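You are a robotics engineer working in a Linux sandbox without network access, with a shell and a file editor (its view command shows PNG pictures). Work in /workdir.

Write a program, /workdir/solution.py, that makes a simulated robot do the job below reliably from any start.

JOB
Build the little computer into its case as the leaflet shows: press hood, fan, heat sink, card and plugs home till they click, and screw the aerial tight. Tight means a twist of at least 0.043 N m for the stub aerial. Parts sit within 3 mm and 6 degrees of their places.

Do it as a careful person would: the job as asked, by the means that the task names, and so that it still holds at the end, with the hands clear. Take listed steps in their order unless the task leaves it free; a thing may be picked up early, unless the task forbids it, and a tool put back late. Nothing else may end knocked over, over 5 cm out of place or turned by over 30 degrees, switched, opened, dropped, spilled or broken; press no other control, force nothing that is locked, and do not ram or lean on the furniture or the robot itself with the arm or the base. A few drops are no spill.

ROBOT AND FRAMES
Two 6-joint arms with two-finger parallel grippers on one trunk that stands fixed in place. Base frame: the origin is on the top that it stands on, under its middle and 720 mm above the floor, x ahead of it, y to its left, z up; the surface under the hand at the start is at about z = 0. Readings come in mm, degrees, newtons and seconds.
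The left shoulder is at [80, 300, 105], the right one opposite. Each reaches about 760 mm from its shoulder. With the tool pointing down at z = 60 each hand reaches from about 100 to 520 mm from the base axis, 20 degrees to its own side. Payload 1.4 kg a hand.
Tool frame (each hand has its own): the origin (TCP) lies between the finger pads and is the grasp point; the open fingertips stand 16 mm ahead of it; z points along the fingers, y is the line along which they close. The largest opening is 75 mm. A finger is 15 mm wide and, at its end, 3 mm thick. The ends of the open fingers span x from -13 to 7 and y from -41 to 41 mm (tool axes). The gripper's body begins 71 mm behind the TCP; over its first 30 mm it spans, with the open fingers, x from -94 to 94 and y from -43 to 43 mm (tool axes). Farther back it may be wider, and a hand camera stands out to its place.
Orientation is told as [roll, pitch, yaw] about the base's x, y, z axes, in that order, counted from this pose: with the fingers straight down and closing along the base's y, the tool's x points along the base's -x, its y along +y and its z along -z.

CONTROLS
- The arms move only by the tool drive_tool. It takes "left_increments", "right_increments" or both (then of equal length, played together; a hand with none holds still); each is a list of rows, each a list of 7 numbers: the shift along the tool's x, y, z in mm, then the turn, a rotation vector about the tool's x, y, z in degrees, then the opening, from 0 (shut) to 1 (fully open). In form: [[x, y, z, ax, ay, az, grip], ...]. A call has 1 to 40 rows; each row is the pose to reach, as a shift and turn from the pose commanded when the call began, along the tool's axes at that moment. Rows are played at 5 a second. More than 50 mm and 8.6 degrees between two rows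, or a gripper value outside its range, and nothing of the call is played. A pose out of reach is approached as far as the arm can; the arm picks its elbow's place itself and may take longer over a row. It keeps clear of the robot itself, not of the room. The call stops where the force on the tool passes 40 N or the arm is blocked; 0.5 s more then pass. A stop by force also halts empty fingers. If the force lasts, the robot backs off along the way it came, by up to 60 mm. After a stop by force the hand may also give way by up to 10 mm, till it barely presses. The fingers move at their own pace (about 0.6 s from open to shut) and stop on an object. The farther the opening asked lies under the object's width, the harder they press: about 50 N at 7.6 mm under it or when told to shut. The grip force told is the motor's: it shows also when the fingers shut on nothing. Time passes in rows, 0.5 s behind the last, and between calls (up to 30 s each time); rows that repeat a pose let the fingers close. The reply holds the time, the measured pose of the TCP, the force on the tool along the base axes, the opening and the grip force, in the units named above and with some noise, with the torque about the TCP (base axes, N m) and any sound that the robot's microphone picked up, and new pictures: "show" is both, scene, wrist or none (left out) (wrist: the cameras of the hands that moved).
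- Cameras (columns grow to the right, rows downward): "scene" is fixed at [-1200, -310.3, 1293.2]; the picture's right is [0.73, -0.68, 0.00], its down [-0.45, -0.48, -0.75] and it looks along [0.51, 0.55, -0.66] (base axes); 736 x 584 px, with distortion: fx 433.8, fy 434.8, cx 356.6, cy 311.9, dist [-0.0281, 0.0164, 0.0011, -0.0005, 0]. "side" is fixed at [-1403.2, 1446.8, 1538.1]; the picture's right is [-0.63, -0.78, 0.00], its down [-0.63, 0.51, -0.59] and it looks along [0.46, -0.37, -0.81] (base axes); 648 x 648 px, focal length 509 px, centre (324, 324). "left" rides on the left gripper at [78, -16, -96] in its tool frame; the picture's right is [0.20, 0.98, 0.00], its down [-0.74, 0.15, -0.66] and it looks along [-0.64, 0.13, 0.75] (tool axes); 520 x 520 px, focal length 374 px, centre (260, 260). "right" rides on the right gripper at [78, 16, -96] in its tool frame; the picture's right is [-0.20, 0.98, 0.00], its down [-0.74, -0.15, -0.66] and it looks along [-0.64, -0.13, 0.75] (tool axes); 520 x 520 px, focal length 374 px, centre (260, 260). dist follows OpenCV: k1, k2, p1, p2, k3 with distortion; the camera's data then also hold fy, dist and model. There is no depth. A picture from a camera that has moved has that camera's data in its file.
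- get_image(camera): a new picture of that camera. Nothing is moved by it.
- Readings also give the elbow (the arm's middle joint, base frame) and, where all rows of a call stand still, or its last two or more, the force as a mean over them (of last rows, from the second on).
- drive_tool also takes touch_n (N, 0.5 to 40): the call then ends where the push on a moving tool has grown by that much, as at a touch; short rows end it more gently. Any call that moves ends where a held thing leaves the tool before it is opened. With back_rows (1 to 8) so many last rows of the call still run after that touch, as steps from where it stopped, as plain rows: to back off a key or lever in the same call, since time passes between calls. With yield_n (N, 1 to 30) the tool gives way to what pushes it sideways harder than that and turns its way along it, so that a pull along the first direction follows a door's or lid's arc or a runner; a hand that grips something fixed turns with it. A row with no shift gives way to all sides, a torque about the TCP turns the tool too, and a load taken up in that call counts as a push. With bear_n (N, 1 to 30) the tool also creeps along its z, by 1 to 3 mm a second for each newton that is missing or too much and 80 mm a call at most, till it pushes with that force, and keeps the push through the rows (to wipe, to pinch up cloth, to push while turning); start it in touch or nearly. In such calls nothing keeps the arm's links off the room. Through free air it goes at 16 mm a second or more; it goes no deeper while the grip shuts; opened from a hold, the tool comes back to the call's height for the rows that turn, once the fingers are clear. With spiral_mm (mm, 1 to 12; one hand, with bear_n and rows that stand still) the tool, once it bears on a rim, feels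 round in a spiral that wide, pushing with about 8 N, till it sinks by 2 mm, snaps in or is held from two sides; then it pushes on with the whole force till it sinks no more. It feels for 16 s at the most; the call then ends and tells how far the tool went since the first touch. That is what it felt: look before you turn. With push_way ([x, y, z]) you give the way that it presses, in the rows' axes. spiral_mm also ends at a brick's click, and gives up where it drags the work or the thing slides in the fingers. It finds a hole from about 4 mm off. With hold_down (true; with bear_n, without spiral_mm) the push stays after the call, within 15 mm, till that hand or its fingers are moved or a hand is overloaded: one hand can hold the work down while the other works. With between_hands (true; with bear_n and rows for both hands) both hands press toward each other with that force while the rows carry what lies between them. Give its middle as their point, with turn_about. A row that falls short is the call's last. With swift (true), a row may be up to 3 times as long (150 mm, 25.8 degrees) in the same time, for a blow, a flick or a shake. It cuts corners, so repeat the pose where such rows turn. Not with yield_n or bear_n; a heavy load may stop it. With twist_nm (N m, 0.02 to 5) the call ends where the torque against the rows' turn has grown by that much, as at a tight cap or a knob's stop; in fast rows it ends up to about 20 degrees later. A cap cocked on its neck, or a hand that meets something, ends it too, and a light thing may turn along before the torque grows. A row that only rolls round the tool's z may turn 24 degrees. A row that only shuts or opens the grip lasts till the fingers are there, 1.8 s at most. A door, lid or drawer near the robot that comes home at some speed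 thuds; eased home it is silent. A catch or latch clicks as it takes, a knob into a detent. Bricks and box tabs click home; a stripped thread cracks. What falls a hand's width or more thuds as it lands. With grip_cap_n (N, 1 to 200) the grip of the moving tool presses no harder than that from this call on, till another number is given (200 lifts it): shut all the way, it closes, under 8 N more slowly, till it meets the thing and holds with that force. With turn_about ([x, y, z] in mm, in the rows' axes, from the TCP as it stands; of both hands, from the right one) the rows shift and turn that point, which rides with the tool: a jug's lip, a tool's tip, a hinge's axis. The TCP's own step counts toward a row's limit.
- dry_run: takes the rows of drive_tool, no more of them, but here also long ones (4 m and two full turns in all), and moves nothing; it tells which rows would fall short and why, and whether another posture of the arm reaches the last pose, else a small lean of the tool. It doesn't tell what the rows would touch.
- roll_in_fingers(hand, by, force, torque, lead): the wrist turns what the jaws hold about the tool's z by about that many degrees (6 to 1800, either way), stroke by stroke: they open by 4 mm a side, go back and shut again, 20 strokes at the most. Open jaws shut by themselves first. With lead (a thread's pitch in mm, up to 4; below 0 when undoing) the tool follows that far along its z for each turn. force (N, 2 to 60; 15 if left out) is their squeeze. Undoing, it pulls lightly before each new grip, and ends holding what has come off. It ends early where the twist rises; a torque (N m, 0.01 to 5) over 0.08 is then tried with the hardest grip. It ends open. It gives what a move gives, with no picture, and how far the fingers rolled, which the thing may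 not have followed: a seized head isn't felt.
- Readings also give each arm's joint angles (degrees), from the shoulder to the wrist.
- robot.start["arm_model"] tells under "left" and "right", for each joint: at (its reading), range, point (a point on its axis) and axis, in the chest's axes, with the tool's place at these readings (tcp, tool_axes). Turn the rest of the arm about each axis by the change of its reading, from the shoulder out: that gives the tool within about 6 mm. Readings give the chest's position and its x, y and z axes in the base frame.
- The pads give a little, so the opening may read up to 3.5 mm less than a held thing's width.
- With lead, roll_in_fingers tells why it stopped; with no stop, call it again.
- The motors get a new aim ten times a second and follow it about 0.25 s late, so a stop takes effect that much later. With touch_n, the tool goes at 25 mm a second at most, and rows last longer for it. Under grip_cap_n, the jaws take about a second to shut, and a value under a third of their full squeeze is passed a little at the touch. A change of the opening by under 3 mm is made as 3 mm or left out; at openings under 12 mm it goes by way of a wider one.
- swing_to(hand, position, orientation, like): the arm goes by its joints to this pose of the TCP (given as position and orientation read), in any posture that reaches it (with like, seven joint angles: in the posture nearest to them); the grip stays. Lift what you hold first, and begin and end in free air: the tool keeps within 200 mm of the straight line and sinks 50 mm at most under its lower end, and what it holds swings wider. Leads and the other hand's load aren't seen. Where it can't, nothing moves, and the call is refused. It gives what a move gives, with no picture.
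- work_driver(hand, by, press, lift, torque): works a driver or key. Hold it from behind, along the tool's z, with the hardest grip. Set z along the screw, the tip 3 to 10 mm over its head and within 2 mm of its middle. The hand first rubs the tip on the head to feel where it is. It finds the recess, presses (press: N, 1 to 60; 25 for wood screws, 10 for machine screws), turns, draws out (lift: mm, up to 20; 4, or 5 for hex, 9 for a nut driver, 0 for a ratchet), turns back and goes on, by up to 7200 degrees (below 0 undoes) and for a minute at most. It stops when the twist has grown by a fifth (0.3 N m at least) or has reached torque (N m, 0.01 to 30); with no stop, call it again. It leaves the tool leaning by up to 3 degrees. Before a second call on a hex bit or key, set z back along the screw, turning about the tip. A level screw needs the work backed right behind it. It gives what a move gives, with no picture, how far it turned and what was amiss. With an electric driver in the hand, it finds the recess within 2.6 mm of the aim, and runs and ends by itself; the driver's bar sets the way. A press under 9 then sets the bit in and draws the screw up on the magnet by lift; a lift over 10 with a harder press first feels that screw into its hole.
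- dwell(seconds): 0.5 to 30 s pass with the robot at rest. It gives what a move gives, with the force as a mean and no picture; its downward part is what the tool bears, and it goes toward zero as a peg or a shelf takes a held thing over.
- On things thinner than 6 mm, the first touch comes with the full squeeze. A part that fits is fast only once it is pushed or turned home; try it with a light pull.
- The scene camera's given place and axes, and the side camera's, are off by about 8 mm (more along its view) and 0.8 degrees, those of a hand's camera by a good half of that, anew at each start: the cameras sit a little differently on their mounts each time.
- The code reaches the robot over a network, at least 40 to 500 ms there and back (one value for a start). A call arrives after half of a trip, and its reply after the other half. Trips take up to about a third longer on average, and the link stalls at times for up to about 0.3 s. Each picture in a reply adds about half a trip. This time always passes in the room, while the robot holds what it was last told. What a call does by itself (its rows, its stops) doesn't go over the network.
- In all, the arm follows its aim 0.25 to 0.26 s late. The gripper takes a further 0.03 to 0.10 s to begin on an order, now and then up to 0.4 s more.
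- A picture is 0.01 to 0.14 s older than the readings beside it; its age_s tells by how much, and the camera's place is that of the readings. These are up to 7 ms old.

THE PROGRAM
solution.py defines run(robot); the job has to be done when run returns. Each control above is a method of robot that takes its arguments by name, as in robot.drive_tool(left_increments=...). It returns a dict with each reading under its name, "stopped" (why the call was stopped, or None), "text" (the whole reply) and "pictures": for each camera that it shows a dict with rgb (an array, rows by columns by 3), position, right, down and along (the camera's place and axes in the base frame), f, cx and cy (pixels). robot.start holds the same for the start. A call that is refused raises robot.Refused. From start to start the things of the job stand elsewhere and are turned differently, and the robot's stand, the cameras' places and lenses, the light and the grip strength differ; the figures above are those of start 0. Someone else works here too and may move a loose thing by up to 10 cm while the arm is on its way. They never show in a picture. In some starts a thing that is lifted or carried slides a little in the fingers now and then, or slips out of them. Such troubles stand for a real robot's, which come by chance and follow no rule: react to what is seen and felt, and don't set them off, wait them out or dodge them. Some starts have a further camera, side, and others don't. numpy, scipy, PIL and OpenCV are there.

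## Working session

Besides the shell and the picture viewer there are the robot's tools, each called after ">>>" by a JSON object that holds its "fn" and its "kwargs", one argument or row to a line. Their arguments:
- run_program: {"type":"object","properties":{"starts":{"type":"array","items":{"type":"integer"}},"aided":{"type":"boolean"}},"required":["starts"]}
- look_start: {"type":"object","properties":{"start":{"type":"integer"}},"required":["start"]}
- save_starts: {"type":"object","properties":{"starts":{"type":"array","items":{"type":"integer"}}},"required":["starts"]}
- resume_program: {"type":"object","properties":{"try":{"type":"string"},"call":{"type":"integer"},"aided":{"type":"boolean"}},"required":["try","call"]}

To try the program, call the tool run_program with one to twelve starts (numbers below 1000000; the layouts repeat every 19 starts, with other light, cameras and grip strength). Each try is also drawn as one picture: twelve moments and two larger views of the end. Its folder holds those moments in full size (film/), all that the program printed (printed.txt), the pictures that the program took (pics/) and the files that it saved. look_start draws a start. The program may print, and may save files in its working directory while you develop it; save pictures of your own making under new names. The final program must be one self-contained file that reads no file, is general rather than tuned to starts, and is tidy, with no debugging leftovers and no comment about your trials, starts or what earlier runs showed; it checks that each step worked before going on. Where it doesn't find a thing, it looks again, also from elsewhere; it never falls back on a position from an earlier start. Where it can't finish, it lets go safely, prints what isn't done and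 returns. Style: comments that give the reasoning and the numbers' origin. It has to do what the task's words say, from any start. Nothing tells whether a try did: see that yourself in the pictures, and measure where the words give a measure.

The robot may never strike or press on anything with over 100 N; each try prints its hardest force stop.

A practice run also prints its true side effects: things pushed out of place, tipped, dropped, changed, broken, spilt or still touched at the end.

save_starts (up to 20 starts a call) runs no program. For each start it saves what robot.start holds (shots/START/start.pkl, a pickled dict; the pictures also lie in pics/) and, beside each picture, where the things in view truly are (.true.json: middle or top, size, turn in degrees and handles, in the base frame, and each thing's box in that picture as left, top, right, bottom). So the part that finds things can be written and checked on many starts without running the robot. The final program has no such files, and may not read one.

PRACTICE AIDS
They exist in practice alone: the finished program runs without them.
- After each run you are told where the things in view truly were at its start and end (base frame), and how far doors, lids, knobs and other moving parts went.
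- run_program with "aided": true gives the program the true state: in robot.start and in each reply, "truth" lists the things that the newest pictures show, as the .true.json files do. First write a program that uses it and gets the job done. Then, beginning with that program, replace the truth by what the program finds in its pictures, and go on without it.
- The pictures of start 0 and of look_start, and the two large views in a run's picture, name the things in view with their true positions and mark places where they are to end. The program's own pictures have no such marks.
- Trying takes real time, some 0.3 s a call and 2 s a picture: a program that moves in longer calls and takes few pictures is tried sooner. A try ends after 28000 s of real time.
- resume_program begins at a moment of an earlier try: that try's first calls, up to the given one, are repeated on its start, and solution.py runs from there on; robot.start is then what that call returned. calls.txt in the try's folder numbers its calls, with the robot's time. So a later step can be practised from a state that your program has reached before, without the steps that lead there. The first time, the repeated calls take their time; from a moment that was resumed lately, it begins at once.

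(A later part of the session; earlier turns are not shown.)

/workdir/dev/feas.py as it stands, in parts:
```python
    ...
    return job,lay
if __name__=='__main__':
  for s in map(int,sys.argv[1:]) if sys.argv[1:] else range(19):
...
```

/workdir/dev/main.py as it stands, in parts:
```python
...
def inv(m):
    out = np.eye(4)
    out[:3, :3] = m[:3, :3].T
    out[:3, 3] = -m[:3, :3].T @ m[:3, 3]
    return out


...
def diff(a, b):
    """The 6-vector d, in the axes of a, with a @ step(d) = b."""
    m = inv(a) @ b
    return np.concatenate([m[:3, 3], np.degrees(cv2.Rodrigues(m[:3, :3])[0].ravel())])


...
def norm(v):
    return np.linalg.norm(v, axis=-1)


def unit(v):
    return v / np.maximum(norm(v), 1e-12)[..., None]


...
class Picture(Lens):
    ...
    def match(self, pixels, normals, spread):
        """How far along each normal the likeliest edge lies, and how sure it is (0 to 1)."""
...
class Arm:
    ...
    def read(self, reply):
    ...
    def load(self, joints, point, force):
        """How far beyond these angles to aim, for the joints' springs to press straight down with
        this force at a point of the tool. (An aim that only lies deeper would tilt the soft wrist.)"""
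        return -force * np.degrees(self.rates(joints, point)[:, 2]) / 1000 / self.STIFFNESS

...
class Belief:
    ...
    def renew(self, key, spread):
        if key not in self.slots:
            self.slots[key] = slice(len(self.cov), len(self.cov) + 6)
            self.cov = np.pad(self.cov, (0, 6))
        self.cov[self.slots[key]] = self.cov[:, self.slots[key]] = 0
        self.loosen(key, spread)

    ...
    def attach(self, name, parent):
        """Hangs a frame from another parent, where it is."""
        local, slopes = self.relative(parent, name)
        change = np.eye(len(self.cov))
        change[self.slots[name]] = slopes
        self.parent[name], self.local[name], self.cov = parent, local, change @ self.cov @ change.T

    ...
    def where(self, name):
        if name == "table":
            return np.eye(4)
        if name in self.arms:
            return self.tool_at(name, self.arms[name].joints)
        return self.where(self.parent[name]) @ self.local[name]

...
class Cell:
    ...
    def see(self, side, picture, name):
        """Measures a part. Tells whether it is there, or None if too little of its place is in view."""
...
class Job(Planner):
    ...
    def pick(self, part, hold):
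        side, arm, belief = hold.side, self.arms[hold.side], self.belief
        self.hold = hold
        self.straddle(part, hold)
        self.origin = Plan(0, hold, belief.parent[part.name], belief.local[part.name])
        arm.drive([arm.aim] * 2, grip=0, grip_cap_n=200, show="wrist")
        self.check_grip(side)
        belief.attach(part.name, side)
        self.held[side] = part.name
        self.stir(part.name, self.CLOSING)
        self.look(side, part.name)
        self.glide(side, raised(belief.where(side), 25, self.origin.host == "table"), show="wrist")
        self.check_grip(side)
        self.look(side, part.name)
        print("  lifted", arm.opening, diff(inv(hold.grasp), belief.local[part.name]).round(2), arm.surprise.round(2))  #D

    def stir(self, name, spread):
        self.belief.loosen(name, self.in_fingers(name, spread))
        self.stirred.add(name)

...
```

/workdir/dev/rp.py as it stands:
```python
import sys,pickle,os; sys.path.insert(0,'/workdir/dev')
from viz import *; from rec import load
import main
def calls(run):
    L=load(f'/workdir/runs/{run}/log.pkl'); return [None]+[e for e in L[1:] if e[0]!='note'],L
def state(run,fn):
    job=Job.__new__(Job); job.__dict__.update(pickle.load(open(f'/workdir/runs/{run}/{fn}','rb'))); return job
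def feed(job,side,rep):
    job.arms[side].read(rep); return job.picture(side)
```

View /tmp/a.png

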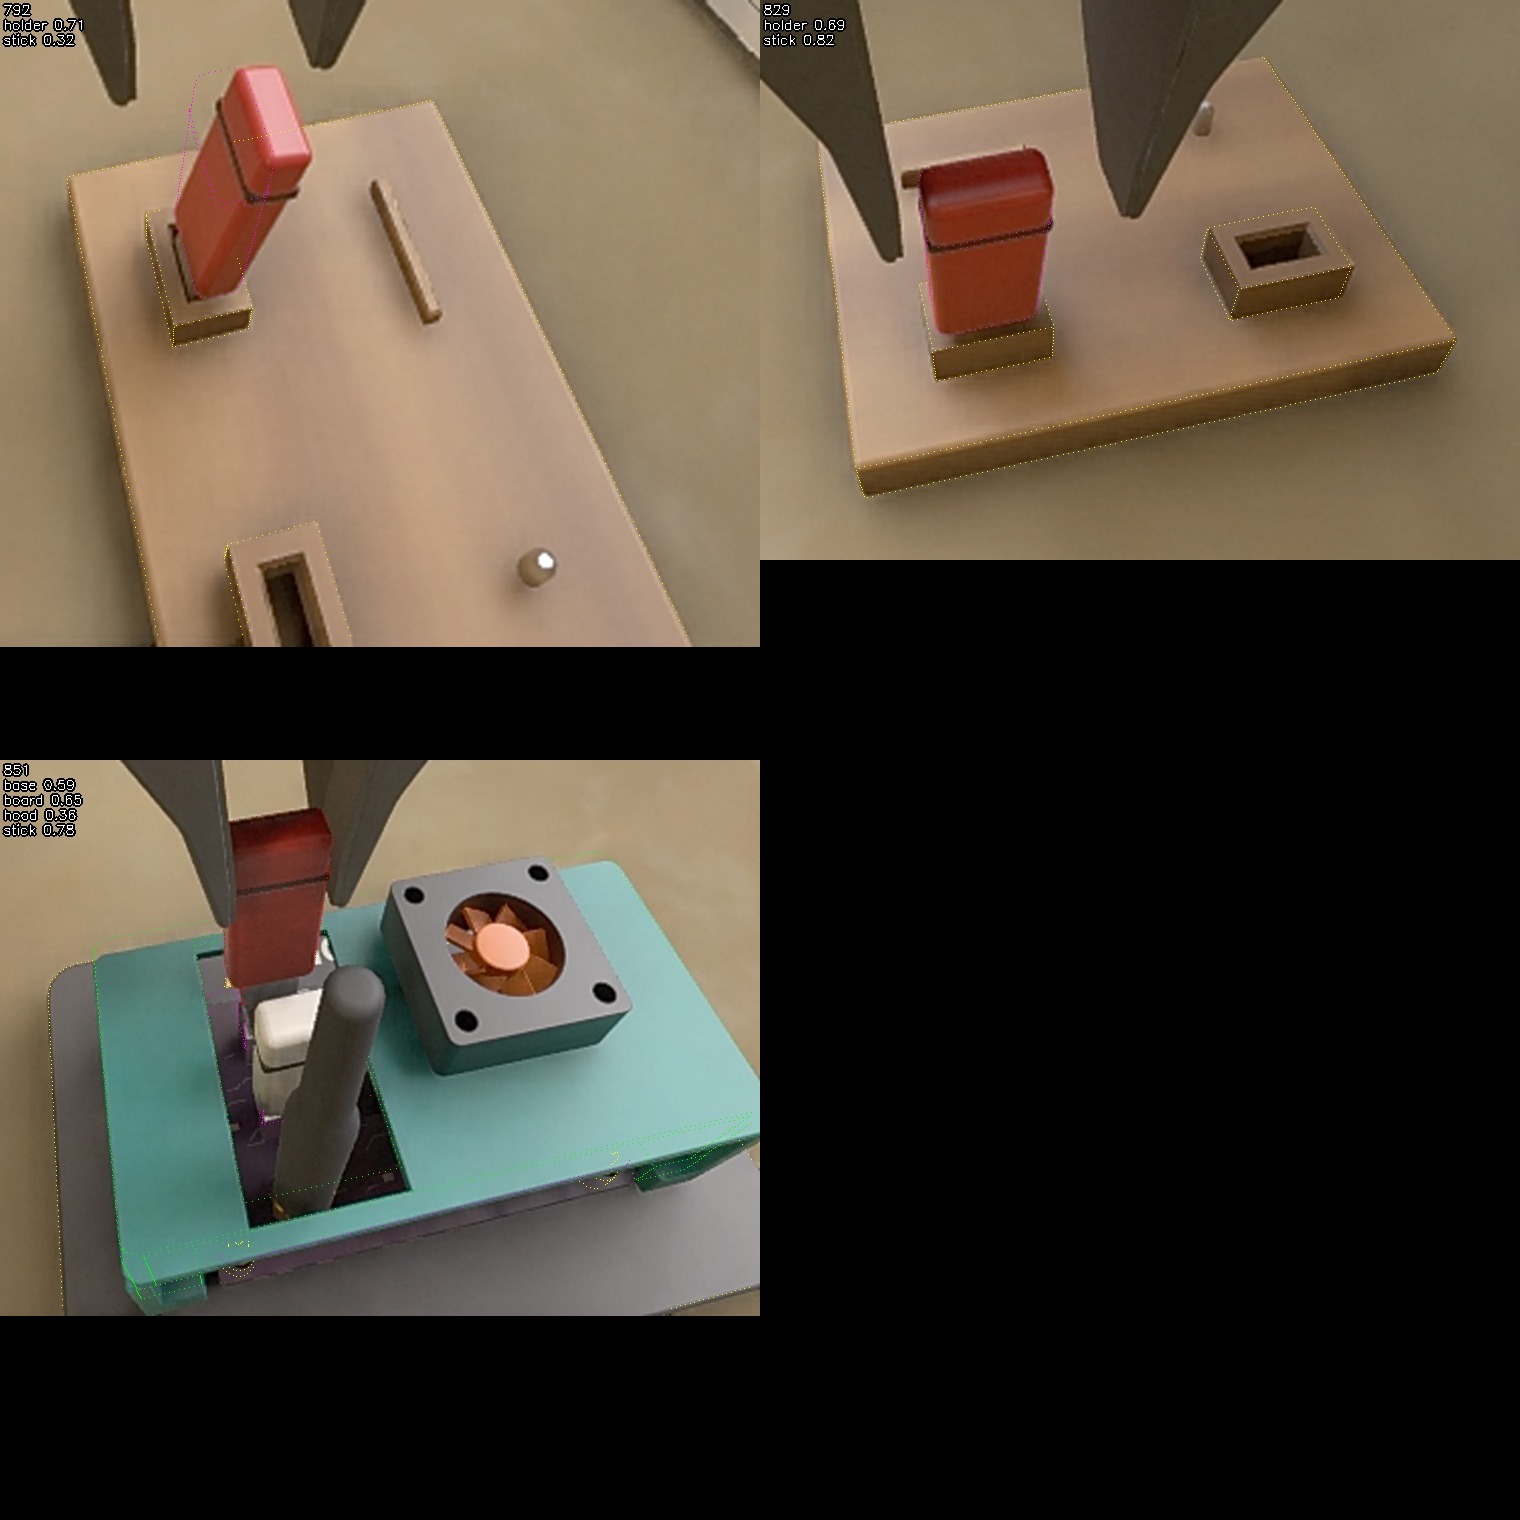

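View /tmp/b.png

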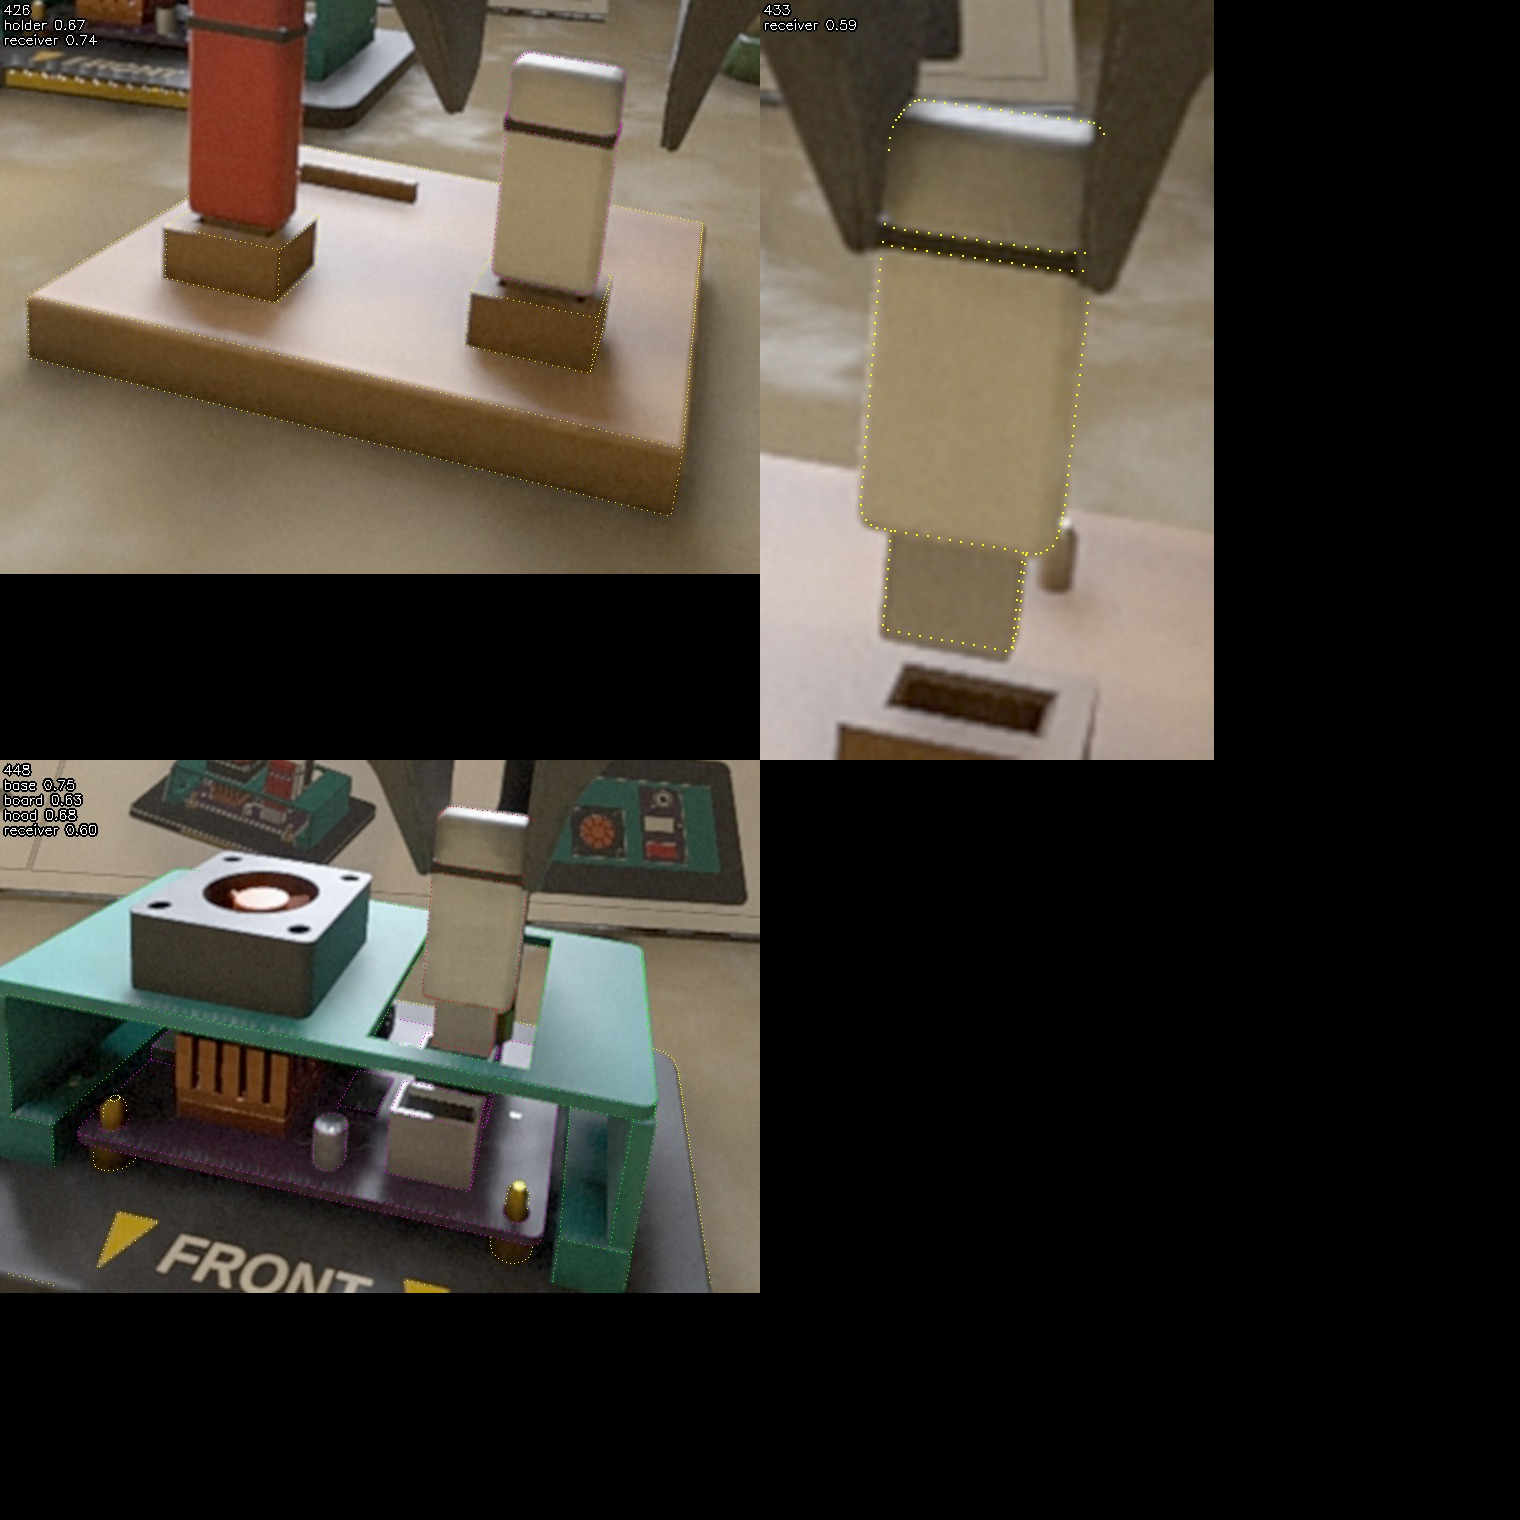

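```bash
cd /workdir; grep -v '^   sight' runs/028_start218/verbose.txt | awk '/PLAN card/,/PLAN hood/' | grep -v '^   see' | cut -c1-170 | head -60; echo; grep -v '^   sight' runs/028_start218/verbose.txt | awk '/PLAN aerial/,/PLAN receiver/' | grep 'PLAN\|DIPPED\|RETRY\|Trouble\|press\|heard\|lifted\|WIDE\|settled\|SCREW\|offset' | cut -c1-150 | head -70
```

```text
PLAN card right 4.7 0 board -3.4
  hover [  2.66  -2.01 -52.93   1.05   0.45  -0.24] [ 0.8  -0.6   0.13  0.58 -0.27  0.82]
  hover [-0.19 -1.09  0.97  0.57  0.68  0.47] [-0.71  0.28 -0.19  0.47 -0.17 -0.37]
  down [ 0.19  0.59  1.48  0.38  0.13 -0.06] [ 0.14  0.55 -0.1  -0.22  0.09  0.08] [-0.8, -1.0, 2.0]
Trouble with the card: the fingers stand 7.0 mm apart, for a part of 4.7.
SWAY 0.7
PLAN card right 4.7 0 board -9.6
  hover [ -0.73  -1.   -53.9    0.65   0.11  -0.43] [ 0.3  -0.43 -0.15  0.47 -0.28  0.17]
  hover [-0.43 -0.61  2.97  0.58  0.17  0.13] [-0.17  0.64  0.17 -0.31  0.24 -0.01]
  down [-0.87 -0.36 -0.25  0.24  0.14  0.31] [-0.16  0.14 -0.19  0.19 -0.09 -0.06] [-0.7, 0.0, 1.5]
Trouble with the card: the fingers stand 6.7 mm apart, for a part of 4.7.
SWAY 0.7
PLAN card right 4.7 20 table -5.0
   WIDE card 1.0
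  hover [ 10.3    0.21 -63.59  -0.98   2.99   3.8 ] [ 0.17 -0.38 -0.46  0.48  0.08  0.4 ]
  hover [-1.31  1.16  2.17 -0.68 -0.25 -0.03] [ 0.62  0.39 -0.01  0.07  0.11  0.52]
  down [ 1.2   1.79  1.18 -0.17 -0.07  0.36] [-0.28 -0.    0.27 -0.02 -0.04 -0.13] [1.0, -1.9, 1.9]
Trouble with the card: the fingers stand 6.7 mm apart, for a part of 4.7.
SWAY 0.7
PLAN card right 4.7 35 table -8.8
  hover [  1.73   5.28 -65.55  -1.33  -2.81  -1.44] [ 0.27  0.56 -0.27 -0.37  0.21  0.4 ]
  hover [ 1.14 -0.35  1.4   0.02  0.28  0.26] [-0.07  0.05  0.19  0.07 -0.15  0.17]
  down [ 0.15 -1.63 -0.51  0.2  -0.09  0.11] [-0.18 -0.2   0.14  0.13  0.29 -0.18] [0.1, -2.0, 2.4]
  lifted 3.8 [ 0.15  0.02 -0.57  0.35 -0.05  0.58] [-0.19 -0.46 -0.13 -0.28 -0.29 -0.54]
STATE 353 card_picked t 320.3 cpu 43.8
  set down 2 [-0.3  0.7 -0.1  0.1  0.   0. ] 7.0
  relaxed [0.0, -1.4, -0.1]
SWAY 0.7
PLAN card right 33 0 board 0.0
  hover [ -1.18   2.47 -57.85   0.13  -1.47   3.04] [ 0.43  0.34 -0.31 -0.16 -0.    0.18]
  hover [ 0.11 -1.3   0.81 -0.05 -0.1  -0.09] [-0.07  0.15 -0.01 -0.21  0.09 -0.04]
  down [ 1.39  0.4   0.22 -0.22 -0.    0.3 ] [-0.12 -0.16  0.22 -0.07 -0.02  0.3 ] [0.3, -2.1, 1.9]
  lifted 31.4 [-0.07 -1.33  0.23  0.2   0.02 -0.07] [-0.11 -0.7   0.52  0.09  0.09 -0.01]
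STATE 389 card_picked t 353.3 cpu 45.4
  offset card [-2.1   3.97 57.12 -0.19  0.04  0.34] [True, True] True [ 0.29 -0.53  0.46  0.29 -0.44  0.11] [0.2, 0.6, 1.4] 358.4
  miss [-5.5  10.23  3.31  7.64  3.01  0.19]
  offset card [-2.87 -0.68 19.3   0.2  -0.01 -0.33] [True, True] True [-0.24  0.04  0.39 -0.21  0.33  0.03] [0.8, -0.9, 1.5] 361.4
  miss [-4.    1.71  0.82  2.26  0.78 -0.37]
  offset card [ 1.91 -0.85 22.79 -0.23  0.05 -0.16] [True, True] True [ 0.33  0.01 -0.53  0.27  0.23  0.44] [0.7, -0.2, 2.3] 364.4
  miss [ 0.49  2.04  1.04  2.34  1.06 -0.2 ]
  offset card [ 0.14 -2.22 10.65 -0.72 -0.27  0.15] [True, True] True [-0.08  0.14 -0.46  0.22  0.09 -0.23] [0.4, -0.2, 1.7] 367.1
  miss [-0.31 -1.27  0.3   0.04  0.02  0.14]
  offset card [-0.51  0.11  8.62 -0.72 -0.27  0.1 ] [True, True] True [-0.04 -0.35  0.73 -0.53  0.05 -0.08] [0.7, 0.0, 2.1] 369.8
  miss [-0.78  0.7   0.18 -0.26 -0.09  0.09]
  offset card [-1.09 -0.92 10.02 -0.89 -0.2   0.09] [True, True] True [-0.1  -0.35  0.43 -0.29  0.17 -0.19] [1.1, -0.9, 2.2] 372.6
  miss [-1.48 -0.08  0.27 -0.22  0.06  0.08]
  offset card [ 0.85 -0.75 12.29 -0.69 -0.67  0.01] [True, True] True [-0.09 -0.25 -0.21  0.3  -0.39 -0.07] [0.0, 0.1, 2.4] 375.4
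  miss [ 0.27  0.5   0.4   0.32 -0.28 -0.01]
  offset card [-0.29 -0.99  2.86  0.09  0.3  -0.21] [True, True] True [-0.09 -0.25 -0.21  0.3  -0.39 -0.07] [-1.5, -2.2, 4.4] 378.2
  DIPPED card [0. 0.] [-0.3 -1.   2.9  0.1  0.3 -0.2]
   [414 drive_tool t=380.8] None ['heard: snap']
  press 20 [0.2, 1.3, 20.7] [-0.1  1.1  0.1 -0.4  0.  -0.1]
  relaxed [-1.1, -3.4, 1.2]
  settled card True [-0.1 -0.7 -2.2  1.4 -0.   0.1]
STATE 419 card_done t 386.2 cpu 48.5
SWAY 0.7
PLAN hood left 58.7 0 base 0.0

PLAN aerial right 10.8 0 board 0.0
  lifted 9.4 [ 0.82  0.24 -0.59  1.67 -3.64 -0.08] [ 0.   -0.68  0.18 -0.05  0.1   0.11]
  offset aerial [ 1.23 -0.77 50.17  1.13 -1.01  0.11] [True, True, True] True [ 0.64 -0.47  0.32  0.14  0.13 -0.06] [-0.6, 0.8, 1.8] 532.6
  offset aerial [ 0.88 -2.42 28.63  0.43 -0.02 -0.14] [True, True, True] False [-0.15 -0.48  0.51 -0.34  0.07  0.17] [0.6, -1.5, 1.0] 535.4
  offset aerial [ 0.78 -0.33 28.85  0.26 -0.25 -0.04] [True, True, True] False [-0.03  0.16 -0.48  0.11  0.26 -0.01] [1.2, 0.0, 1.8] 539.5
  offset aerial [ 0.73 -1.62 27.75 -0.23  0.05  0.19] [True, True, True] False [-0.25  0.48 -0.51  0.3  -0.09 -0.43] [1.1, 0.5, 2.1] 543.7
  offset aerial [-0.08 -2.16 27.89  0.2  -0.26  0.04] [True, True, True] False [ 0.2  -0.13  0.15 -0.17  0.29  0.12] [1.4, -0.4, 1.9] 547.8
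Trouble with the aerial: the aerial and its place are not both in view.
  offset aerial [-0.94 -0.68 46.04 -0.51  0.07  1.01] [True] True [-0.29 -0.24 -0.35  0.31  0.19 -0.24] [2.9, 0.3, 1.7] 558.3
  offset aerial [ 1.41 -3.39 27.18 -0.67 -0.13 -0.2 ] [True] True [-0.16  0.67 -0.18  0.32  0.06 -0.1 ] [1.3, -0.7, 1.3] 561.1
  offset aerial [-0.57 -1.23 11.45  1.56  0.27 -0.23] [True] True [ 0.19 -0.45  0.28 -0.03  0.03  0.36] [0.3, -1.3, 2.0] 563.9
  offset aerial [-0.31  0.94 11.07  1.    0.29  0.2 ] [True] True [-0.08  0.25 -0.13  0.23 -0.04 -0.28] [0.3, -1.8, 1.5] 566.7
  offset aerial [ 0.57 -0.68  2.   -1.26 -0.26 -0.12] [True] True [-0.08  0.25 -0.13  0.23 -0.04 -0.28] [0.0, -0.5, 2.5] 569.2
  DIPPED aerial [0. 0.] [ 0.6 -0.7  2.  -1.3 -0.3 -0.1]
  offset aerial [ 0.3  -0.24  1.29  0.67 -0.03 -0.05] [True] True [-0.08  0.25 -0.13  0.23 -0.04 -0.28] [4.1, -1.1, -0.6] 572.8
PLAN aerial right 10.8 0 board 0.0
  lifted 9.4 [-0.04  0.58 -0.05  0.27  0.   -0.04] [-0.06 -0.15  0.1   0.22  0.19 -0.08]
  offset aerial [ 2.71  1.42 50.49  0.92 -0.6  -0.76] [True, True, True] True [ 0.45  0.41 -0.47  0.25  0.08  0.12] [1.0, 0.5, 2.0] 609.0
  offset aerial [-0.69 -2.49 27.01  0.04  0.06 -0.13] [True, True, True] True [-0.13 -0.05  0.29 -0.15  0.    0.1 ] [0.2, -0.7, 1.7] 611.9
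  offset aerial [-1.39 -0.49 12.46  0.85 -0.15  0.11] [True, True, True] True [ 0.06  0.03 -0.26  0.14  0.15 -0.03] [1.7, 0.2, 1.8] 614.6
  offset aerial [ 0.36 -0.45 12.15  0.78 -0.04 -0.01] [True, True, True] True [-0.07 -0.39  0.22  0.07 -0.04 -0.05] [1.1, -0.1, 1.8] 617.6
  offset aerial [-0.14  0.78 10.47  0.69 -0.29  0.2 ] [True, True, True] True [ 0.19  0.    0.24 -0.2   0.28 -0.01] [1.2, -1.5, 1.7] 620.5
  offset aerial [ 0.55  0.67  6.16  0.01 -0.61 -0.01] [True, True, True] True [ 0.19  0.    0.24 -0.2   0.28 -0.01] [-1.1, -2.5, 4.4] 623.1
  DIPPED aerial [0. 0.] [ 0.6  0.7  6.2  0.  -0.6 -0. ]
RETRY aerial
  offset aerial [ 0.51 -1.9  23.02 -0.65 -0.63 -0.05] [True, True, True] True [-0.08  0.21  0.74 -0.42  0.07  0.02] [0.4, -0.1, -2.4] 625.4
  offset aerial [-0.82 -1.16 10.19  0.9  -0.16 -0.02] [True, True, True] True [-0.06 -0.13  0.54 -0.58  0.1   0.02] [0.7, -1.0, 2.8] 628.4
  offset aerial [-1.05 -0.12  9.95  0.42  0.05  0.02] [True, True, True] True [ 0.13  0.27  0.06  0.13 -0.06  0.08] [-0.6, -0.9, 0.8] 631.3
  offset aerial [ 0.68  1.13 11.96  0.9   0.04 -0.1 ] [True, True, True] True [-0.18 -0.12 -0.12 -0.02 -0.17 -0.08] [1.1, -0.8, 0.9] 634.2
  offset aerial [ 0.36 -0.26  6.14 -0.08 -0.1   0.02] [True, False, True] True [-0.18 -0.12 -0.12 -0.02 -0.17 -0.08] [-0.2, -1.0, 3.7] 637.0
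  DIPPED aerial [0. 0.] [ 0.4 -0.3  6.1 -0.1 -0.1  0. ]
RETRY aerial
  offset aerial [ 0.88 -1.97 28.05 -0.63 -0.14  0.01] [True, True, True] True [-0.22  0.18 -0.38  0.72  0.06 -0.12] [0.4, 0.0, -2.9] 639.3
  offset aerial [-0.07 -0.8  14.01  0.78 -0.04 -0.09] [True, True, True] True [-0.03  0.13 -0.75  0.54 -0.07 -0.04] [2.0, -0.3, 2.0] 642.1
  offset aerial [ 0.49  1.79 11.2   0.85  0.14 -0.01] [True, False, True] True [-0.02  0.1  -0.17 -0.05 -0.17 -0.01] [0.9, 0.1, 2.2] 645.0
  offset aerial [ 0.03  0.64 10.72  0.7  -0.33  0.16] [True, True, True] True [ 0.36 -0.05  0.28 -0.17  0.33  0.23] [1.1, 0.0, 2.0] 647.7
  offset aerial [ 0.91  0.46 10.6   0.86 -0.04  0.  ] [True, True, True] True [ 0.03 -0.21  0.38 -0.31 -0.07  0.  ] [0.7, -0.4, 2.0] 650.5
  offset aerial [ 1.71 -0.36  6.1   0.13 -0.29 -0.15] [True, False, True] True [ 0.03 -0.21  0.38 -0.31 -0.07  0.  ] [-0.7, -2.5, 3.9] 653.0
  DIPPED aerial [1. 0.] [ 1.7 -0.4  6.1  0.1 -0.3 -0.1]
RETRY aerial
  offset aerial [ 1.65 -4.21 26.4  -0.47 -0.32 -0.17] [True, True, True] True [-0.06 -0.2   0.46  0.27  0.07 -0.06] [-0.8, -0.4, -3.1] 655.4
  offset aerial [-2.58 -3.3  27.78 -0.16 -0.07 -0.04] [True, True, True] True [ 0.12 -0.02  0.08  0.01  0.16  0.2 ] [0.7, -0.5, 2.3] 658.1
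  offset aerial [-2.92 -2.11 10.86  0.72  0.08 -0.16] [True, True, True] True [ 0.   -0.05  0.17  0.02 -0.09  0.15] [0.4, 0.0, 2.2] 660.8
  offset aerial [-1.62  0.9  12.53  0.92 -0.31  0.23] [True, True, True] True [ 0.24 -0.27  0.13 -0.05  0.22  0.08] [0.7, -0.8, 2.8] 663.6
  offset aerial [-0.7   0.86  1.47 -0.59 -0.36  0.11] [True, True, True] True [ 0.24 -0.27  0.13 -0.05  0.22  0.08] [-0.1, -0.3, 2.1] 666.3
  DIPPED aerial [-1.  0.] [-0.7  0.9  1.5 -0.6 -0.4  0.1]
  offset aerial [-0.45  0.93  1.52 -0.62 -0.31  0.09] [True, True, True] True [ 0.24 -0.27  0.13 -0.05  0.22  0.08] [0.1, -1.9, -1.0] 668.1
  settled aerial False [-0.5  0.9 -1.5 -0.6 -0.3  0.1]
Trouble with the aerial: the aerial has not stayed in its place.
PLAN aerial left 10.8 0 board 0.0
  lifted 9.6 [ 0.45  0.21  1.61 -0.01  0.21 -0.07] [ 0.02  0.32 -0.15 -0.16  0.21 -0.08]
  offset aerial [-4.08 -3.06 39.38 -1.26  0.18  3.3 ] [True, True, True] True [-0.04  0.21  0.14 -0.3   0.12  0.08] [2.1, -3.0, 1.4] 715.0
  offset aerial [ 2.86  1.64 29.01 -0.05 -0.   -0.09] [True, True, True] True [-0.03  0.17 -0.34  0.32  0.08  0.04] [2.3, 0.5, 1.9] 717.7
  offset aerial [ 2.41  2.21 11.37  0.91  0.03 -0.01] [True, True, True] True [ 0.01 -0.07  0.16 -0.13 -0.02  0.01] [0.9, 1.1, 2.4] 720.5
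  offset aerial [-0.24  1.86 11.28  0.83 -0.09  0.12] [True, True, True] True [-0.15  0.22 -0.28 -0.05 -0.22 -0.03] [1.4, 0.9, 0.9] 723.3
  offset aerial [-0.06  2.89 12.65  0.89 -0.05 -0.11] [True, True, True] True [-0.11  0.26 -0.61  0.32 -0.13 -0.17] [1.5, 1.0, 1.4] 726.0
  offset aerial [ 1.75  0.03 10.39  0.96  0.08 -0.02] [True, True, True] True [ 0.33 -0.37  0.67 -0.48  0.02  0.33] [0.6, 0.5, 1.5] 728.8
  offset aerial [ 1.06  0.79 11.82  0.77 -0.05 -0.02] [True, True, True] True [ 0.09 -0.   -0.1   0.14 -0.06  0.1 ] [0.3, 0.4, 2.1] 731.5
  offset aerial [ 0.74 -0.26 10.    0.43  0.06 -0.19] [True, True, True] True [ 0.12  0.17  0.12  0.13  0.03 -0.08] [0.5, 1.0, -0.1] 734.2
  offset aerial [-0.82  0.74 10.56  0.56  0.1  -0.  ] [True, True, True] True [-0.12  0.25 -0.11  0.04  0.03 -0.1 ] [0.9, 1.1, 2.4] 737.1
  offset aerial [-0.72 -0.41  2.31 -0.63  0.15  0.06] [True, True, True] True [-0.12  0.25 -0.11  0.04  0.03 -0.1 ] [0.6, 0.9, 1.8] 739.6
  DIPPED aerial [0. 0.] [-0.7 -0.4  2.3 -0.6  0.1  0.1]
  offset aerial [-0.81 -0.41  2.48 -0.57  0.2   0.05] [True, True, True] True [-0.12  0.25 -0.11  0.04  0.03 -0.1 ] [0.9, -1.4, -0.3] 741.3
  settled aerial True [-1.1 -0.1  0.   0.2  0.5  0.1]
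SCREWED 1120 0.03 [ 0.    0.02  0.02  0.    0.02 -0.02  0.08  0.13]
PLAN receiver right 18 20 board -17.3
```

```bash
cd /workdir; grep -v '^   see\|^   sight' runs/028_start221/verbose.txt | awk '/PLAN hood/,/PLAN aerial/' | grep -v 'offset\|miss' | cut -c1-150 | head -40; sed -n 460,472p runs/028_start221/calls.txt | cut -c1-160; for s in 215 217; do echo == $s; grep -v '^   see\|^   sight' runs/028_start$s/verbose.txt | awk '/PLAN stick/,0' | grep 'PLAN\|DIPPED\|Trouble\|heard\|lifted\|WIDE' | cut -c1-170; done; grep -v '^   see\|^   sight' runs/028_start216/verbose.txt | grep -B12 -A6 'no free way' | cut -c1-170
```

```text
PLAN hood left 58.7 0 base 0.0
  hover [  5.2   -1.43 -37.16   0.38   0.87   0.88] [ 0.52  1.19 -0.39 -0.25  0.06  0.19]
  hover [ 0.49  0.5   0.28  0.05  0.23 -0.1 ] [ 0.01 -0.09  0.18 -0.12 -0.21  0.05]
  down [ 0.57  0.79 -0.47 -0.04  0.25 -0.2 ] [ 0.06 -0.32  0.21 -0.   -0.04  0.17] [0.7, 0.8, 2.1]
  lifted 58.0 [-0.8   0.03 -0.34 -0.01  0.27 -0.15] [-0.03  0.2   0.15  0.3  -0.05 -0.01]
STATE 542 hood_picked t 396.1 cpu 65.5
  DIPPED hood [0. 0.] [ 0.5 -0.3  1.2 -1.2 -0.3  0. ]
   [558 drive_tool t=413.2] None ['heard: snap']
  press 20 [-1.0, 0.9, 23.2] [-0.2  0.3  0.3 -0.5  0.3 -0.2]
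  relaxed [0.2, -1.4, 2.6]
  settled hood True [-0.1 -0.4  0.4 -0.2 -0.1  0.2]
STATE 563 hood_done t 417.8 cpu 67.4
SWAY 0.7
PLAN fan left 34 0 hood -5.0
  hover [  0.34  -2.76 -67.17  -0.44  -1.13  -0.23] [ 0.04 -0.74  0.54  0.11 -0.24 -0.39]
  hover [ 2.5   2.42 -0.32 -0.18 -0.05 -0.45] [-0.38 -0.05 -0.12 -0.19 -0.19 -0.03]
  hover [-0.2  -2.01  0.98  0.25  0.42  0.05] [0.25 0.01 0.28 0.09 0.16 0.21]
  down [-1.65  0.82 -0.32  0.16  0.36 -0.06] [-0.02  0.54 -0.93  0.59 -0.03  0.08] [-0.4, 0.4, 2.0]
  lifted 32.9 [ 1.46 -0.25  0.05 -0.49  0.66  0.26] [-0.08  0.89  0.01 -0.04 -0.02 -0.07]
STATE 586 fan_picked t 439.1 cpu 69.4
  DIPPED fan [0. 0.] [-0.3  0.1  1.   0.1 -0.6 -0.2]
   [602 drive_tool t=455.2] None ['heard: snap']
  press 20 [0.1, 2.2, 21.5] [ 0.1  0.3  0.2 -0.4 -0.3  0.1]
  relaxed [0.2, 1.6, 1.0]
  settled fan True [-0.3 -0.2 -0.  -0.   0.3 -0.4]
STATE 607 fan_done t 459.6 cpu 71.3
SWAY 0.7
PLAN aerial right 10.8 0 board -1.5
460 320.4 s dry_run
461 320.5 s dry_run
462 322.7 s drive_tool
463 323.0 s dry_run
464 323.1 s dry_run
465 324.9 s drive_tool
466 325.1 s dry_run
467 327.4 s drive_tool
468 327.5 s dry_run
469 328.5 s drive_tool
470 329.8 s drive_tool
471 329.9 s dry_run
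472 331.6 s drive_tool
== 215
PLAN stick right 18 20 board -8.1
  lifted 17.0 [-0.32  1.98  0.37  0.61  0.36 -1.31] [ 0.03 -0.78  0.58 -0.15  0.04  0.01]
  DIPPED stick [0. 0.] [-0.3  0.4 11.6  0.1 -0.1 -0.1]
  DIPPED stick [0. 0.] [ 0.9 -0.2 11.6 -0.1 -0.1 -0.1]
  DIPPED stick [1. 0.] [-0.  -1.7 11.5  0.  -0.2 -0.3]
  DIPPED stick [-1.  0.] [ 0.5  2.1  9.8  0.1  0.1 -0.2]
   [647 drive_tool t=741.2] None ['heard: snap']
== 217
PLAN stick left 18 20 board -8.1
   WIDE stick 0.91
  lifted 17.0 [ 1.14 -0.49  3.02 -0.98 -1.23  1.1 ] [ 0.03  0.2   0.13 -0.27 -0.01 -0.15]
  DIPPED stick [0. 0.] [ 0.7 -0.  10.7  0.1 -0.1  0.1]
  DIPPED stick [0. 0.] [-0.1  0.4 10.7  0.1  0.1  0.3]
  DIPPED stick [1. 0.] [ 0.1  0.4 10.8  0.  -0.1  0.3]
  DIPPED stick [-1.  0.] [ 0.4 -2.   8.1  0.1 -0.   0.2]
   [579 drive_tool t=584.3] None ['heard: snap']
  lifted 33.2 [ 1.28  0.45  0.58  0.23 -0.36  0.05] [-0.09  0.76  0.21 -0.23  0.02 -0.09]
STATE 347 fan_picked t 301.2 cpu 54.3
  set down 2 [ 0.4 -0.3  0.1  0.1 -0.  -0.1] 10.3
  relaxed [0.5, -0.9, 1.8]
SWAY 0.7
PLAN fan left 34 0 hood -5.0
  hover [  3.39   1.19 -72.72   6.19  -2.27   0.71] [ 0.56 -0.33 -1.02  0.91 -0.97  0.02]
  hover [-5.53 -0.6  -4.4   0.56 -0.36 -0.46] [-0.33  0.2  -1.32  0.51  0.08 -0.13]
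  hover [-0.95 -0.83  0.21 -0.04 -0.25 -0.19] [ 0.04  0.27 -0.53  0.16  0.3   0.22]
  down [ 1.12  2.4   1.23 -0.7   0.36 -0.21] [-0.08  0.31 -0.47  0.82  0.14  0.03] [3.6, -7.0, 3.3]
  lifted 33.2 [ 0.72  0.38  1.76 -0.19 -0.22 -0.14] [-0.06  0.28  0.56 -0.31  0.08 -0.06]
STATE 386 fan_picked t 334.7 cpu 56.9
Trouble with the fan: no free way for the left arm.
  set down 2 [ 0.5  0.8 -1.   0.1  0.  -0. ] 8.3
  relaxed [-2.9, 4.7, -0.6]
SWAY 0.7
PLAN fan left 34 0 hood -5.8
  hover [ -0.86  -0.75 -68.24  -1.75   0.58  -0.55] [ 0.43  0.28 -1.24  1.02 -1.04  0.19]
  hover [ 4.17  0.65 -2.97 -0.25  0.68 -0.2 ] [-0.26 -0.03 -0.55  0.14  0.22 -0.17]
```

```bash
cd /workdir; cat > dev/bias.py <<'EOF'
"""python bias.py RUNPREFIX..: error of a caught part toward the camera / sideways, by part and hold"""
from rp import *
import glob,re,collections
rows=collections.defaultdict(list)
for pre in sys.argv[1:]:
  for d in sorted(glob.glob(f'/workdir/runs/{pre}_start*')):
    last=None; tries=0
    for l in open(d+'/verbose.txt'):
        if l.startswith('PLAN'): tries=0; plan=l.split()
        if l.startswith('  DIPPED'):
            last=np.array(re.findall(r'\[(.*?)\]',l)[1].split(),float); tries+=1
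        m=re.match(r'STATE (\d+) (\w+)_done',l)
        if m and last is not None:
            job=state(os.path.basename(d),f'state_{int(m[1]):03d}_{m[2]}_done.pkl')
            g=job.hold.grasp if job.taken is None else inv(job.taken)
            eye=(g@job.belief.local[job.hold.side+' eye'])[:3,3]; u=unit(eye[:2])
            rows[m[2],job.hold.width,float(plan[-3])*np.sign(round(-g[2,0],2))].append((last[:2]@u,last[0]*-u[1]+last[1]*u[0],last[2],tries,np.degrees(np.arctan2(eye[2],norm(eye[:2])))))
for k in sorted(rows):
    a=np.array(rows[k]); print(k,len(a),'toward cam',a[:,0].mean().round(2),'+-',a[:,0].std().round(2),'side',a[:,1].mean().round(2),'+-',a[:,1].std().round(2),'z',a[:,2].mean().round(1),'tries',a[:,3].mean().round(2),'elev',a[:,4].mean().round())
EOF
cd dev; python bias.py 026 027 028
```

```text
Traceback (most recent call last):
  File "/workdir/dev/bias.py", line 15, in <module>
    g=job.hold.grasp if job.taken is None else inv(job.taken)
                        ^^^^^^^^^
AttributeError: 'Job' object has no attribute 'taken'. Did you mean: 'takes'?
```

```bash
cd /workdir/dev; sed -i 's/job.hold.grasp if job.taken is None else inv(job.taken)/job.hold.grasp if getattr(job,"taken",None) is None else inv(job.taken)/' bias.py; python bias.py 025 026 027 028
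```

```text
('aeri', 10.8, np.float64(-10.0)) 1 toward cam 0.09 +- 0.0 side -0.29 +- 0.0 z 2.7 tries 1.0 elev 70.0
('aeri', 10.8, np.float64(0.0)) 20 toward cam -0.11 +- 0.63 side 0.13 +- 0.29 z 2.3 tries 1.05 elev 62.0
('aeri', 10.8, np.float64(10.0)) 6 toward cam -0.55 +- 0.56 side -0.02 +- 0.32 z 2.4 tries 1.33 elev 54.0
('aeri', 10.8, np.float64(20.0)) 2 toward cam -0.84 +- 0.55 side 0.53 +- 0.74 z 3.6 tries 2.5 elev 48.0
('boar', 16, np.float64(0.0)) 16 toward cam 0.43 +- 0.23 side -0.17 +- 0.38 z 1.0 tries 1.12 elev 52.0
('boar', 16, np.float64(10.0)) 3 toward cam 0.48 +- 0.18 side -0.58 +- 0.04 z 1.1 tries 1.33 elev 42.0
('boar', 25.7, np.float64(0.0)) 14 toward cam 0.29 +- 0.21 side -0.29 +- 0.27 z 1.1 tries 1.14 elev 56.0
('boar', 25.7, np.float64(10.0)) 2 toward cam 0.26 +- 0.05 side 0.21 +- 0.26 z 0.9 tries 1.0 elev 41.0
('card', 4.7, np.float64(0.0)) 16 toward cam -0.33 +- 0.32 side 0.03 +- 0.27 z 4.4 tries 1.19 elev 57.0
('card', 33, np.float64(0.0)) 15 toward cam -0.5 +- 0.33 side 0.02 +- 0.16 z 4.0 tries 1.0 elev 57.0
('fan', 34, np.float64(-20.0)) 1 toward cam 0.0 +- 0.0 side 0.0 +- 0.0 z 1.0 tries 1.0 elev 73.0
('fan', 34, np.float64(0.0)) 27 toward cam -0.13 +- 0.36 side -0.06 +- 0.25 z 1.0 tries 1.07 elev 55.0
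('fan', 34, np.float64(10.0)) 1 toward cam -0.02 +- 0.0 side -0.71 +- 0.0 z 0.5 tries 1.0 elev 44.0
('heat', 22, np.float64(-10.0)) 1 toward cam -0.07 +- 0.0 side -0.12 +- 0.0 z 1.7 tries 1.0 elev 64.0
('heat', 22, np.float64(0.0)) 31 toward cam -0.02 +- 0.33 side -0.07 +- 0.31 z 1.0 tries 1.06 elev 55.0
('hood', 58.7, np.float64(-10.0)) 1 toward cam 0.46 +- 0.0 side -0.22 +- 0.0 z 2.3 tries 1.0 elev 68.0
('hood', 58.7, np.float64(0.0)) 22 toward cam 0.16 +- 0.53 side -0.19 +- 0.23 z 2.4 tries 1.0 elev 59.0
('hood', 58.7, np.float64(10.0)) 6 toward cam 0.35 +- 0.39 side -0.06 +- 0.26 z 2.4 tries 1.17 elev 50.0
('rece', 8.5, np.float64(-20.0)) 1 toward cam 0.69 +- 0.0 side 0.15 +- 0.0 z 8.0 tries 1.0 elev 77.0
('rece', 18, np.float64(-20.0)) 2 toward cam 0.35 +- 0.03 side -0.31 +- 0.08 z 6.0 tries 1.0 elev 77.0
('rece', 18, np.float64(-10.0)) 5 toward cam 0.1 +- 0.29 side 0.07 +- 0.53 z 5.6 tries 1.0 elev 68.0
('rece', 18, np.float64(0.0)) 12 toward cam -0.14 +- 0.4 side -0.06 +- 0.57 z 4.5 tries 1.5 elev 61.0
('rece', 18, np.float64(20.0)) 3 toward cam -1.3 +- 0.34 side 0.55 +- 0.22 z 5.6 tries 1.67 elev 44.0
('rece', 18, np.float64(35.0)) 5 toward cam -1.5 +- 0.44 side 0.21 +- 0.34 z 4.8 tries 2.6 elev 33.0
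('stic', 8.5, np.float64(0.0)) 1 toward cam -0.89 +- 0.0 side 0.46 +- 0.0 z 6.6 tries 1.0 elev 62.0
('stic', 8.5, np.float64(10.0)) 1 toward cam -2.03 +- 0.0 side -0.59 +- 0.0 z 9.7 tries 1.0 elev 53.0
('stic', 18, np.float64(-10.0)) 1 toward cam 0.63 +- 0.0 side -0.04 +- 0.0 z 8.7 tries 1.0 elev 71.0
('stic', 18, np.float64(0.0)) 6 toward cam -0.08 +- 0.89 side 0.24 +- 0.23 z 8.6 tries 2.17 elev 62.0
('stic', 18, np.float64(10.0)) 3 toward cam -1.07 +- 0.2 side -0.04 +- 0.45 z 9.3 tries 1.0 elev 55.0
('stic', 18, np.float64(20.0)) 10 toward cam -1.64 +- 0.38 side -0.03 +- 0.49 z 8.8 tries 3.2 elev 48.0
```

```bash
cd /workdir; cat dev/rec.py; cat > dev/rplug.py <<'EOF'
"""Replays plug picks; prints the error toward the camera once the plug is in its socket."""
from rp import *
import glob,re,collections,copy,io,contextlib
def cases(pres):
    out=[]
    for pre in pres:
      for d in sorted(glob.glob(f'/workdir/runs/{pre}_start*')):
        run=os.path.basename(d); V=open(d+'/verbose.txt').read().split('\n'); C=None
        marks=[(i,int(l.split()[1]),l.split()[2]) for i,l in enumerate(V) if l.startswith('STATE')]
        for (i0,n0,t0),(i1,n1,t1),(i2,n2,t2) in zip(marks,marks[1:],marks[2:]):
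            if t1 not in('rece_picked','stic_picked') or t2!=t1[:4]+'_done' or not t0.endswith('done'): continue
            if any(l.startswith('Trouble') or 'WIDE' in l for l in V[i0:i2]): continue
            if C is None: C,L=calls(run)
            ip=max(i for i in range(i0,i1) if V[i].startswith('PLAN')); idp=max(i for i in range(i1,i2) if V[i].startswith('  DIPPED'))
            sees=[(int(l.split()[1]),l.split()[2]) for l in V[ip:idp] if l.startswith('   see')]
            sees=[s for s in sees if s[0]<=n1+9 or s[0]>=sees[-1][0]-8]
            close=max(n for n in range(n0,n1) if C[n][1].get('grip_cap_n')==200)
            job=state(run,f'state_{n0:03d}_{t0}.pkl'); end=state(run,f'state_{n2:03d}_{t2}.pkl')
            name='receiver' if t1[0]=='r' else 'stick'
            out.append(dict(run=run,job=job,name=name,hold=end.hold,home=end.belief.local[name],sees=sees,close=close,reps={n:{k:v for k,v in C[n][2].items() if k!='truth'} for n,_ in sees}))
    return out
def replay(c,tweak=None):
    job=copy.deepcopy(c['job']); name=c['name']; side=c['hold'].side; b=job.belief; cur=None
    if tweak: tweak(job,name)
    for n,what in c['sees']:
        if n!=cur:
            if cur and cur<c['close']<=n:
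                b.attach(name,side); job.held[side]=name; job.stir(name,job.CLOSING)
            pic=feed(job,side,c['reps'][n]); cur=n
        with contextlib.redirect_stdout(io.StringIO()): job.see(side,pic,what)
    e=diff(b.where('board')@c['home'],b.where(name)); eye=(inv(b.where(name))@b.where(side+' eye'))[:3,3]; u=unit(eye[:2])
    return np.degrees(np.arctan2(eye[2],norm(eye[:2]))),e[:2]@u,e[0]*-u[1]+e[1]*u[0],e[2]
def report(cs,tweak=None,label=''):
    a=np.array([replay(c,tweak) for c in cs]); s=label
    for lo,hi in((0,50),(50,65),(65,90)):
        m=a[(a[:,0]>=lo)&(a[:,0]<hi)]; s+=f' | {len(m)}: {m[:,1].mean():.2f}+-{m[:,1].std():.2f} side {m[:,2].std():.2f}'
    print(s,flush=True); return a
if __name__=='__main__':
    cs=cases(['027','028']); pickle.dump(cs,open('/tmp/plugs.pkl','wb')); print(len(cs)); report(cs)
EOF
cd dev; time python rplug.py; ls -la /tmp/plugs.pkl
```

```text
"""Development recorder: wraps the robot, keeps every call and reply."""
import pickle,os,time
class Rec:
    def __init__(s,robot,name='log.pkl'):
        s._r=robot; s.start=robot.start; s.Refused=robot.Refused
        s.f=open(name,'wb'); s.put('start',{},robot.start); s.n=0
    def put(s,*a): pickle.dump(a,s.f); s.f.flush()
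    def note(s,tag,**kw): s.put('note',dict(tag=tag),kw)
    def __getattr__(s,n):
        fn=getattr(s._r,n)
        def call(**kw):
            r=fn(**kw); s.n+=1; s.put(n,kw,r); return r
        return call
def load(p):
    out=[]
    with open(p,'rb') as f:
        while True:
            try: out.append(pickle.load(f))
            except Exception: break
    return out
27
 | 9: -1.71+-0.32 side 0.32 | 14: -0.66+-0.54 side 0.31 | 4: 0.10+-0.19 side 0.34
-rw-r--r-- 1 agent agent 272236488 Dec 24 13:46 /tmp/plugs.pkl
real	1m7.032s
user	1m46.743s
sys	0m2.457s
```

```bash
cd /workdir/dev; cat > _t.py <<'EOF'
from rplug import *
cs=pickle.load(open('/tmp/plugs.pkl','rb'))
def tight(job,name): job.belief.renew(name,(0.15,0.15,0.15,0.2,0.2,0.5))
def stiff(job,name):
    tight(job,name); job.CLOSING=(0.15,1.5,0.15,1,0.2,1.5)
def blind(job,name):
    job.belief.renew(name,(0.01,)*6); job.CLOSING=(0.01,1.5,0.01,1,0.01,1.5)
if sys.argv[1]=='a':
    report(cs,tight,'tight'); report(cs,stiff,'stiff')
else: report(cs,blind,'blind')
EOF
(python _t.py a & python _t.py b; wait)
```

```text
blind | 9: -1.04+-0.67 side 0.44 | 14: -0.09+-0.59 side 0.31 | 4: 0.43+-0.33 side 0.30
tight | 9: -1.62+-0.33 side 0.27 | 14: -0.60+-0.56 side 0.31 | 4: 0.18+-0.19 side 0.34
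stiff | 9: -1.39+-0.45 side 0.27 | 14: -0.45+-0.55 side 0.31 | 4: 0.21+-0.25 side 0.33
```

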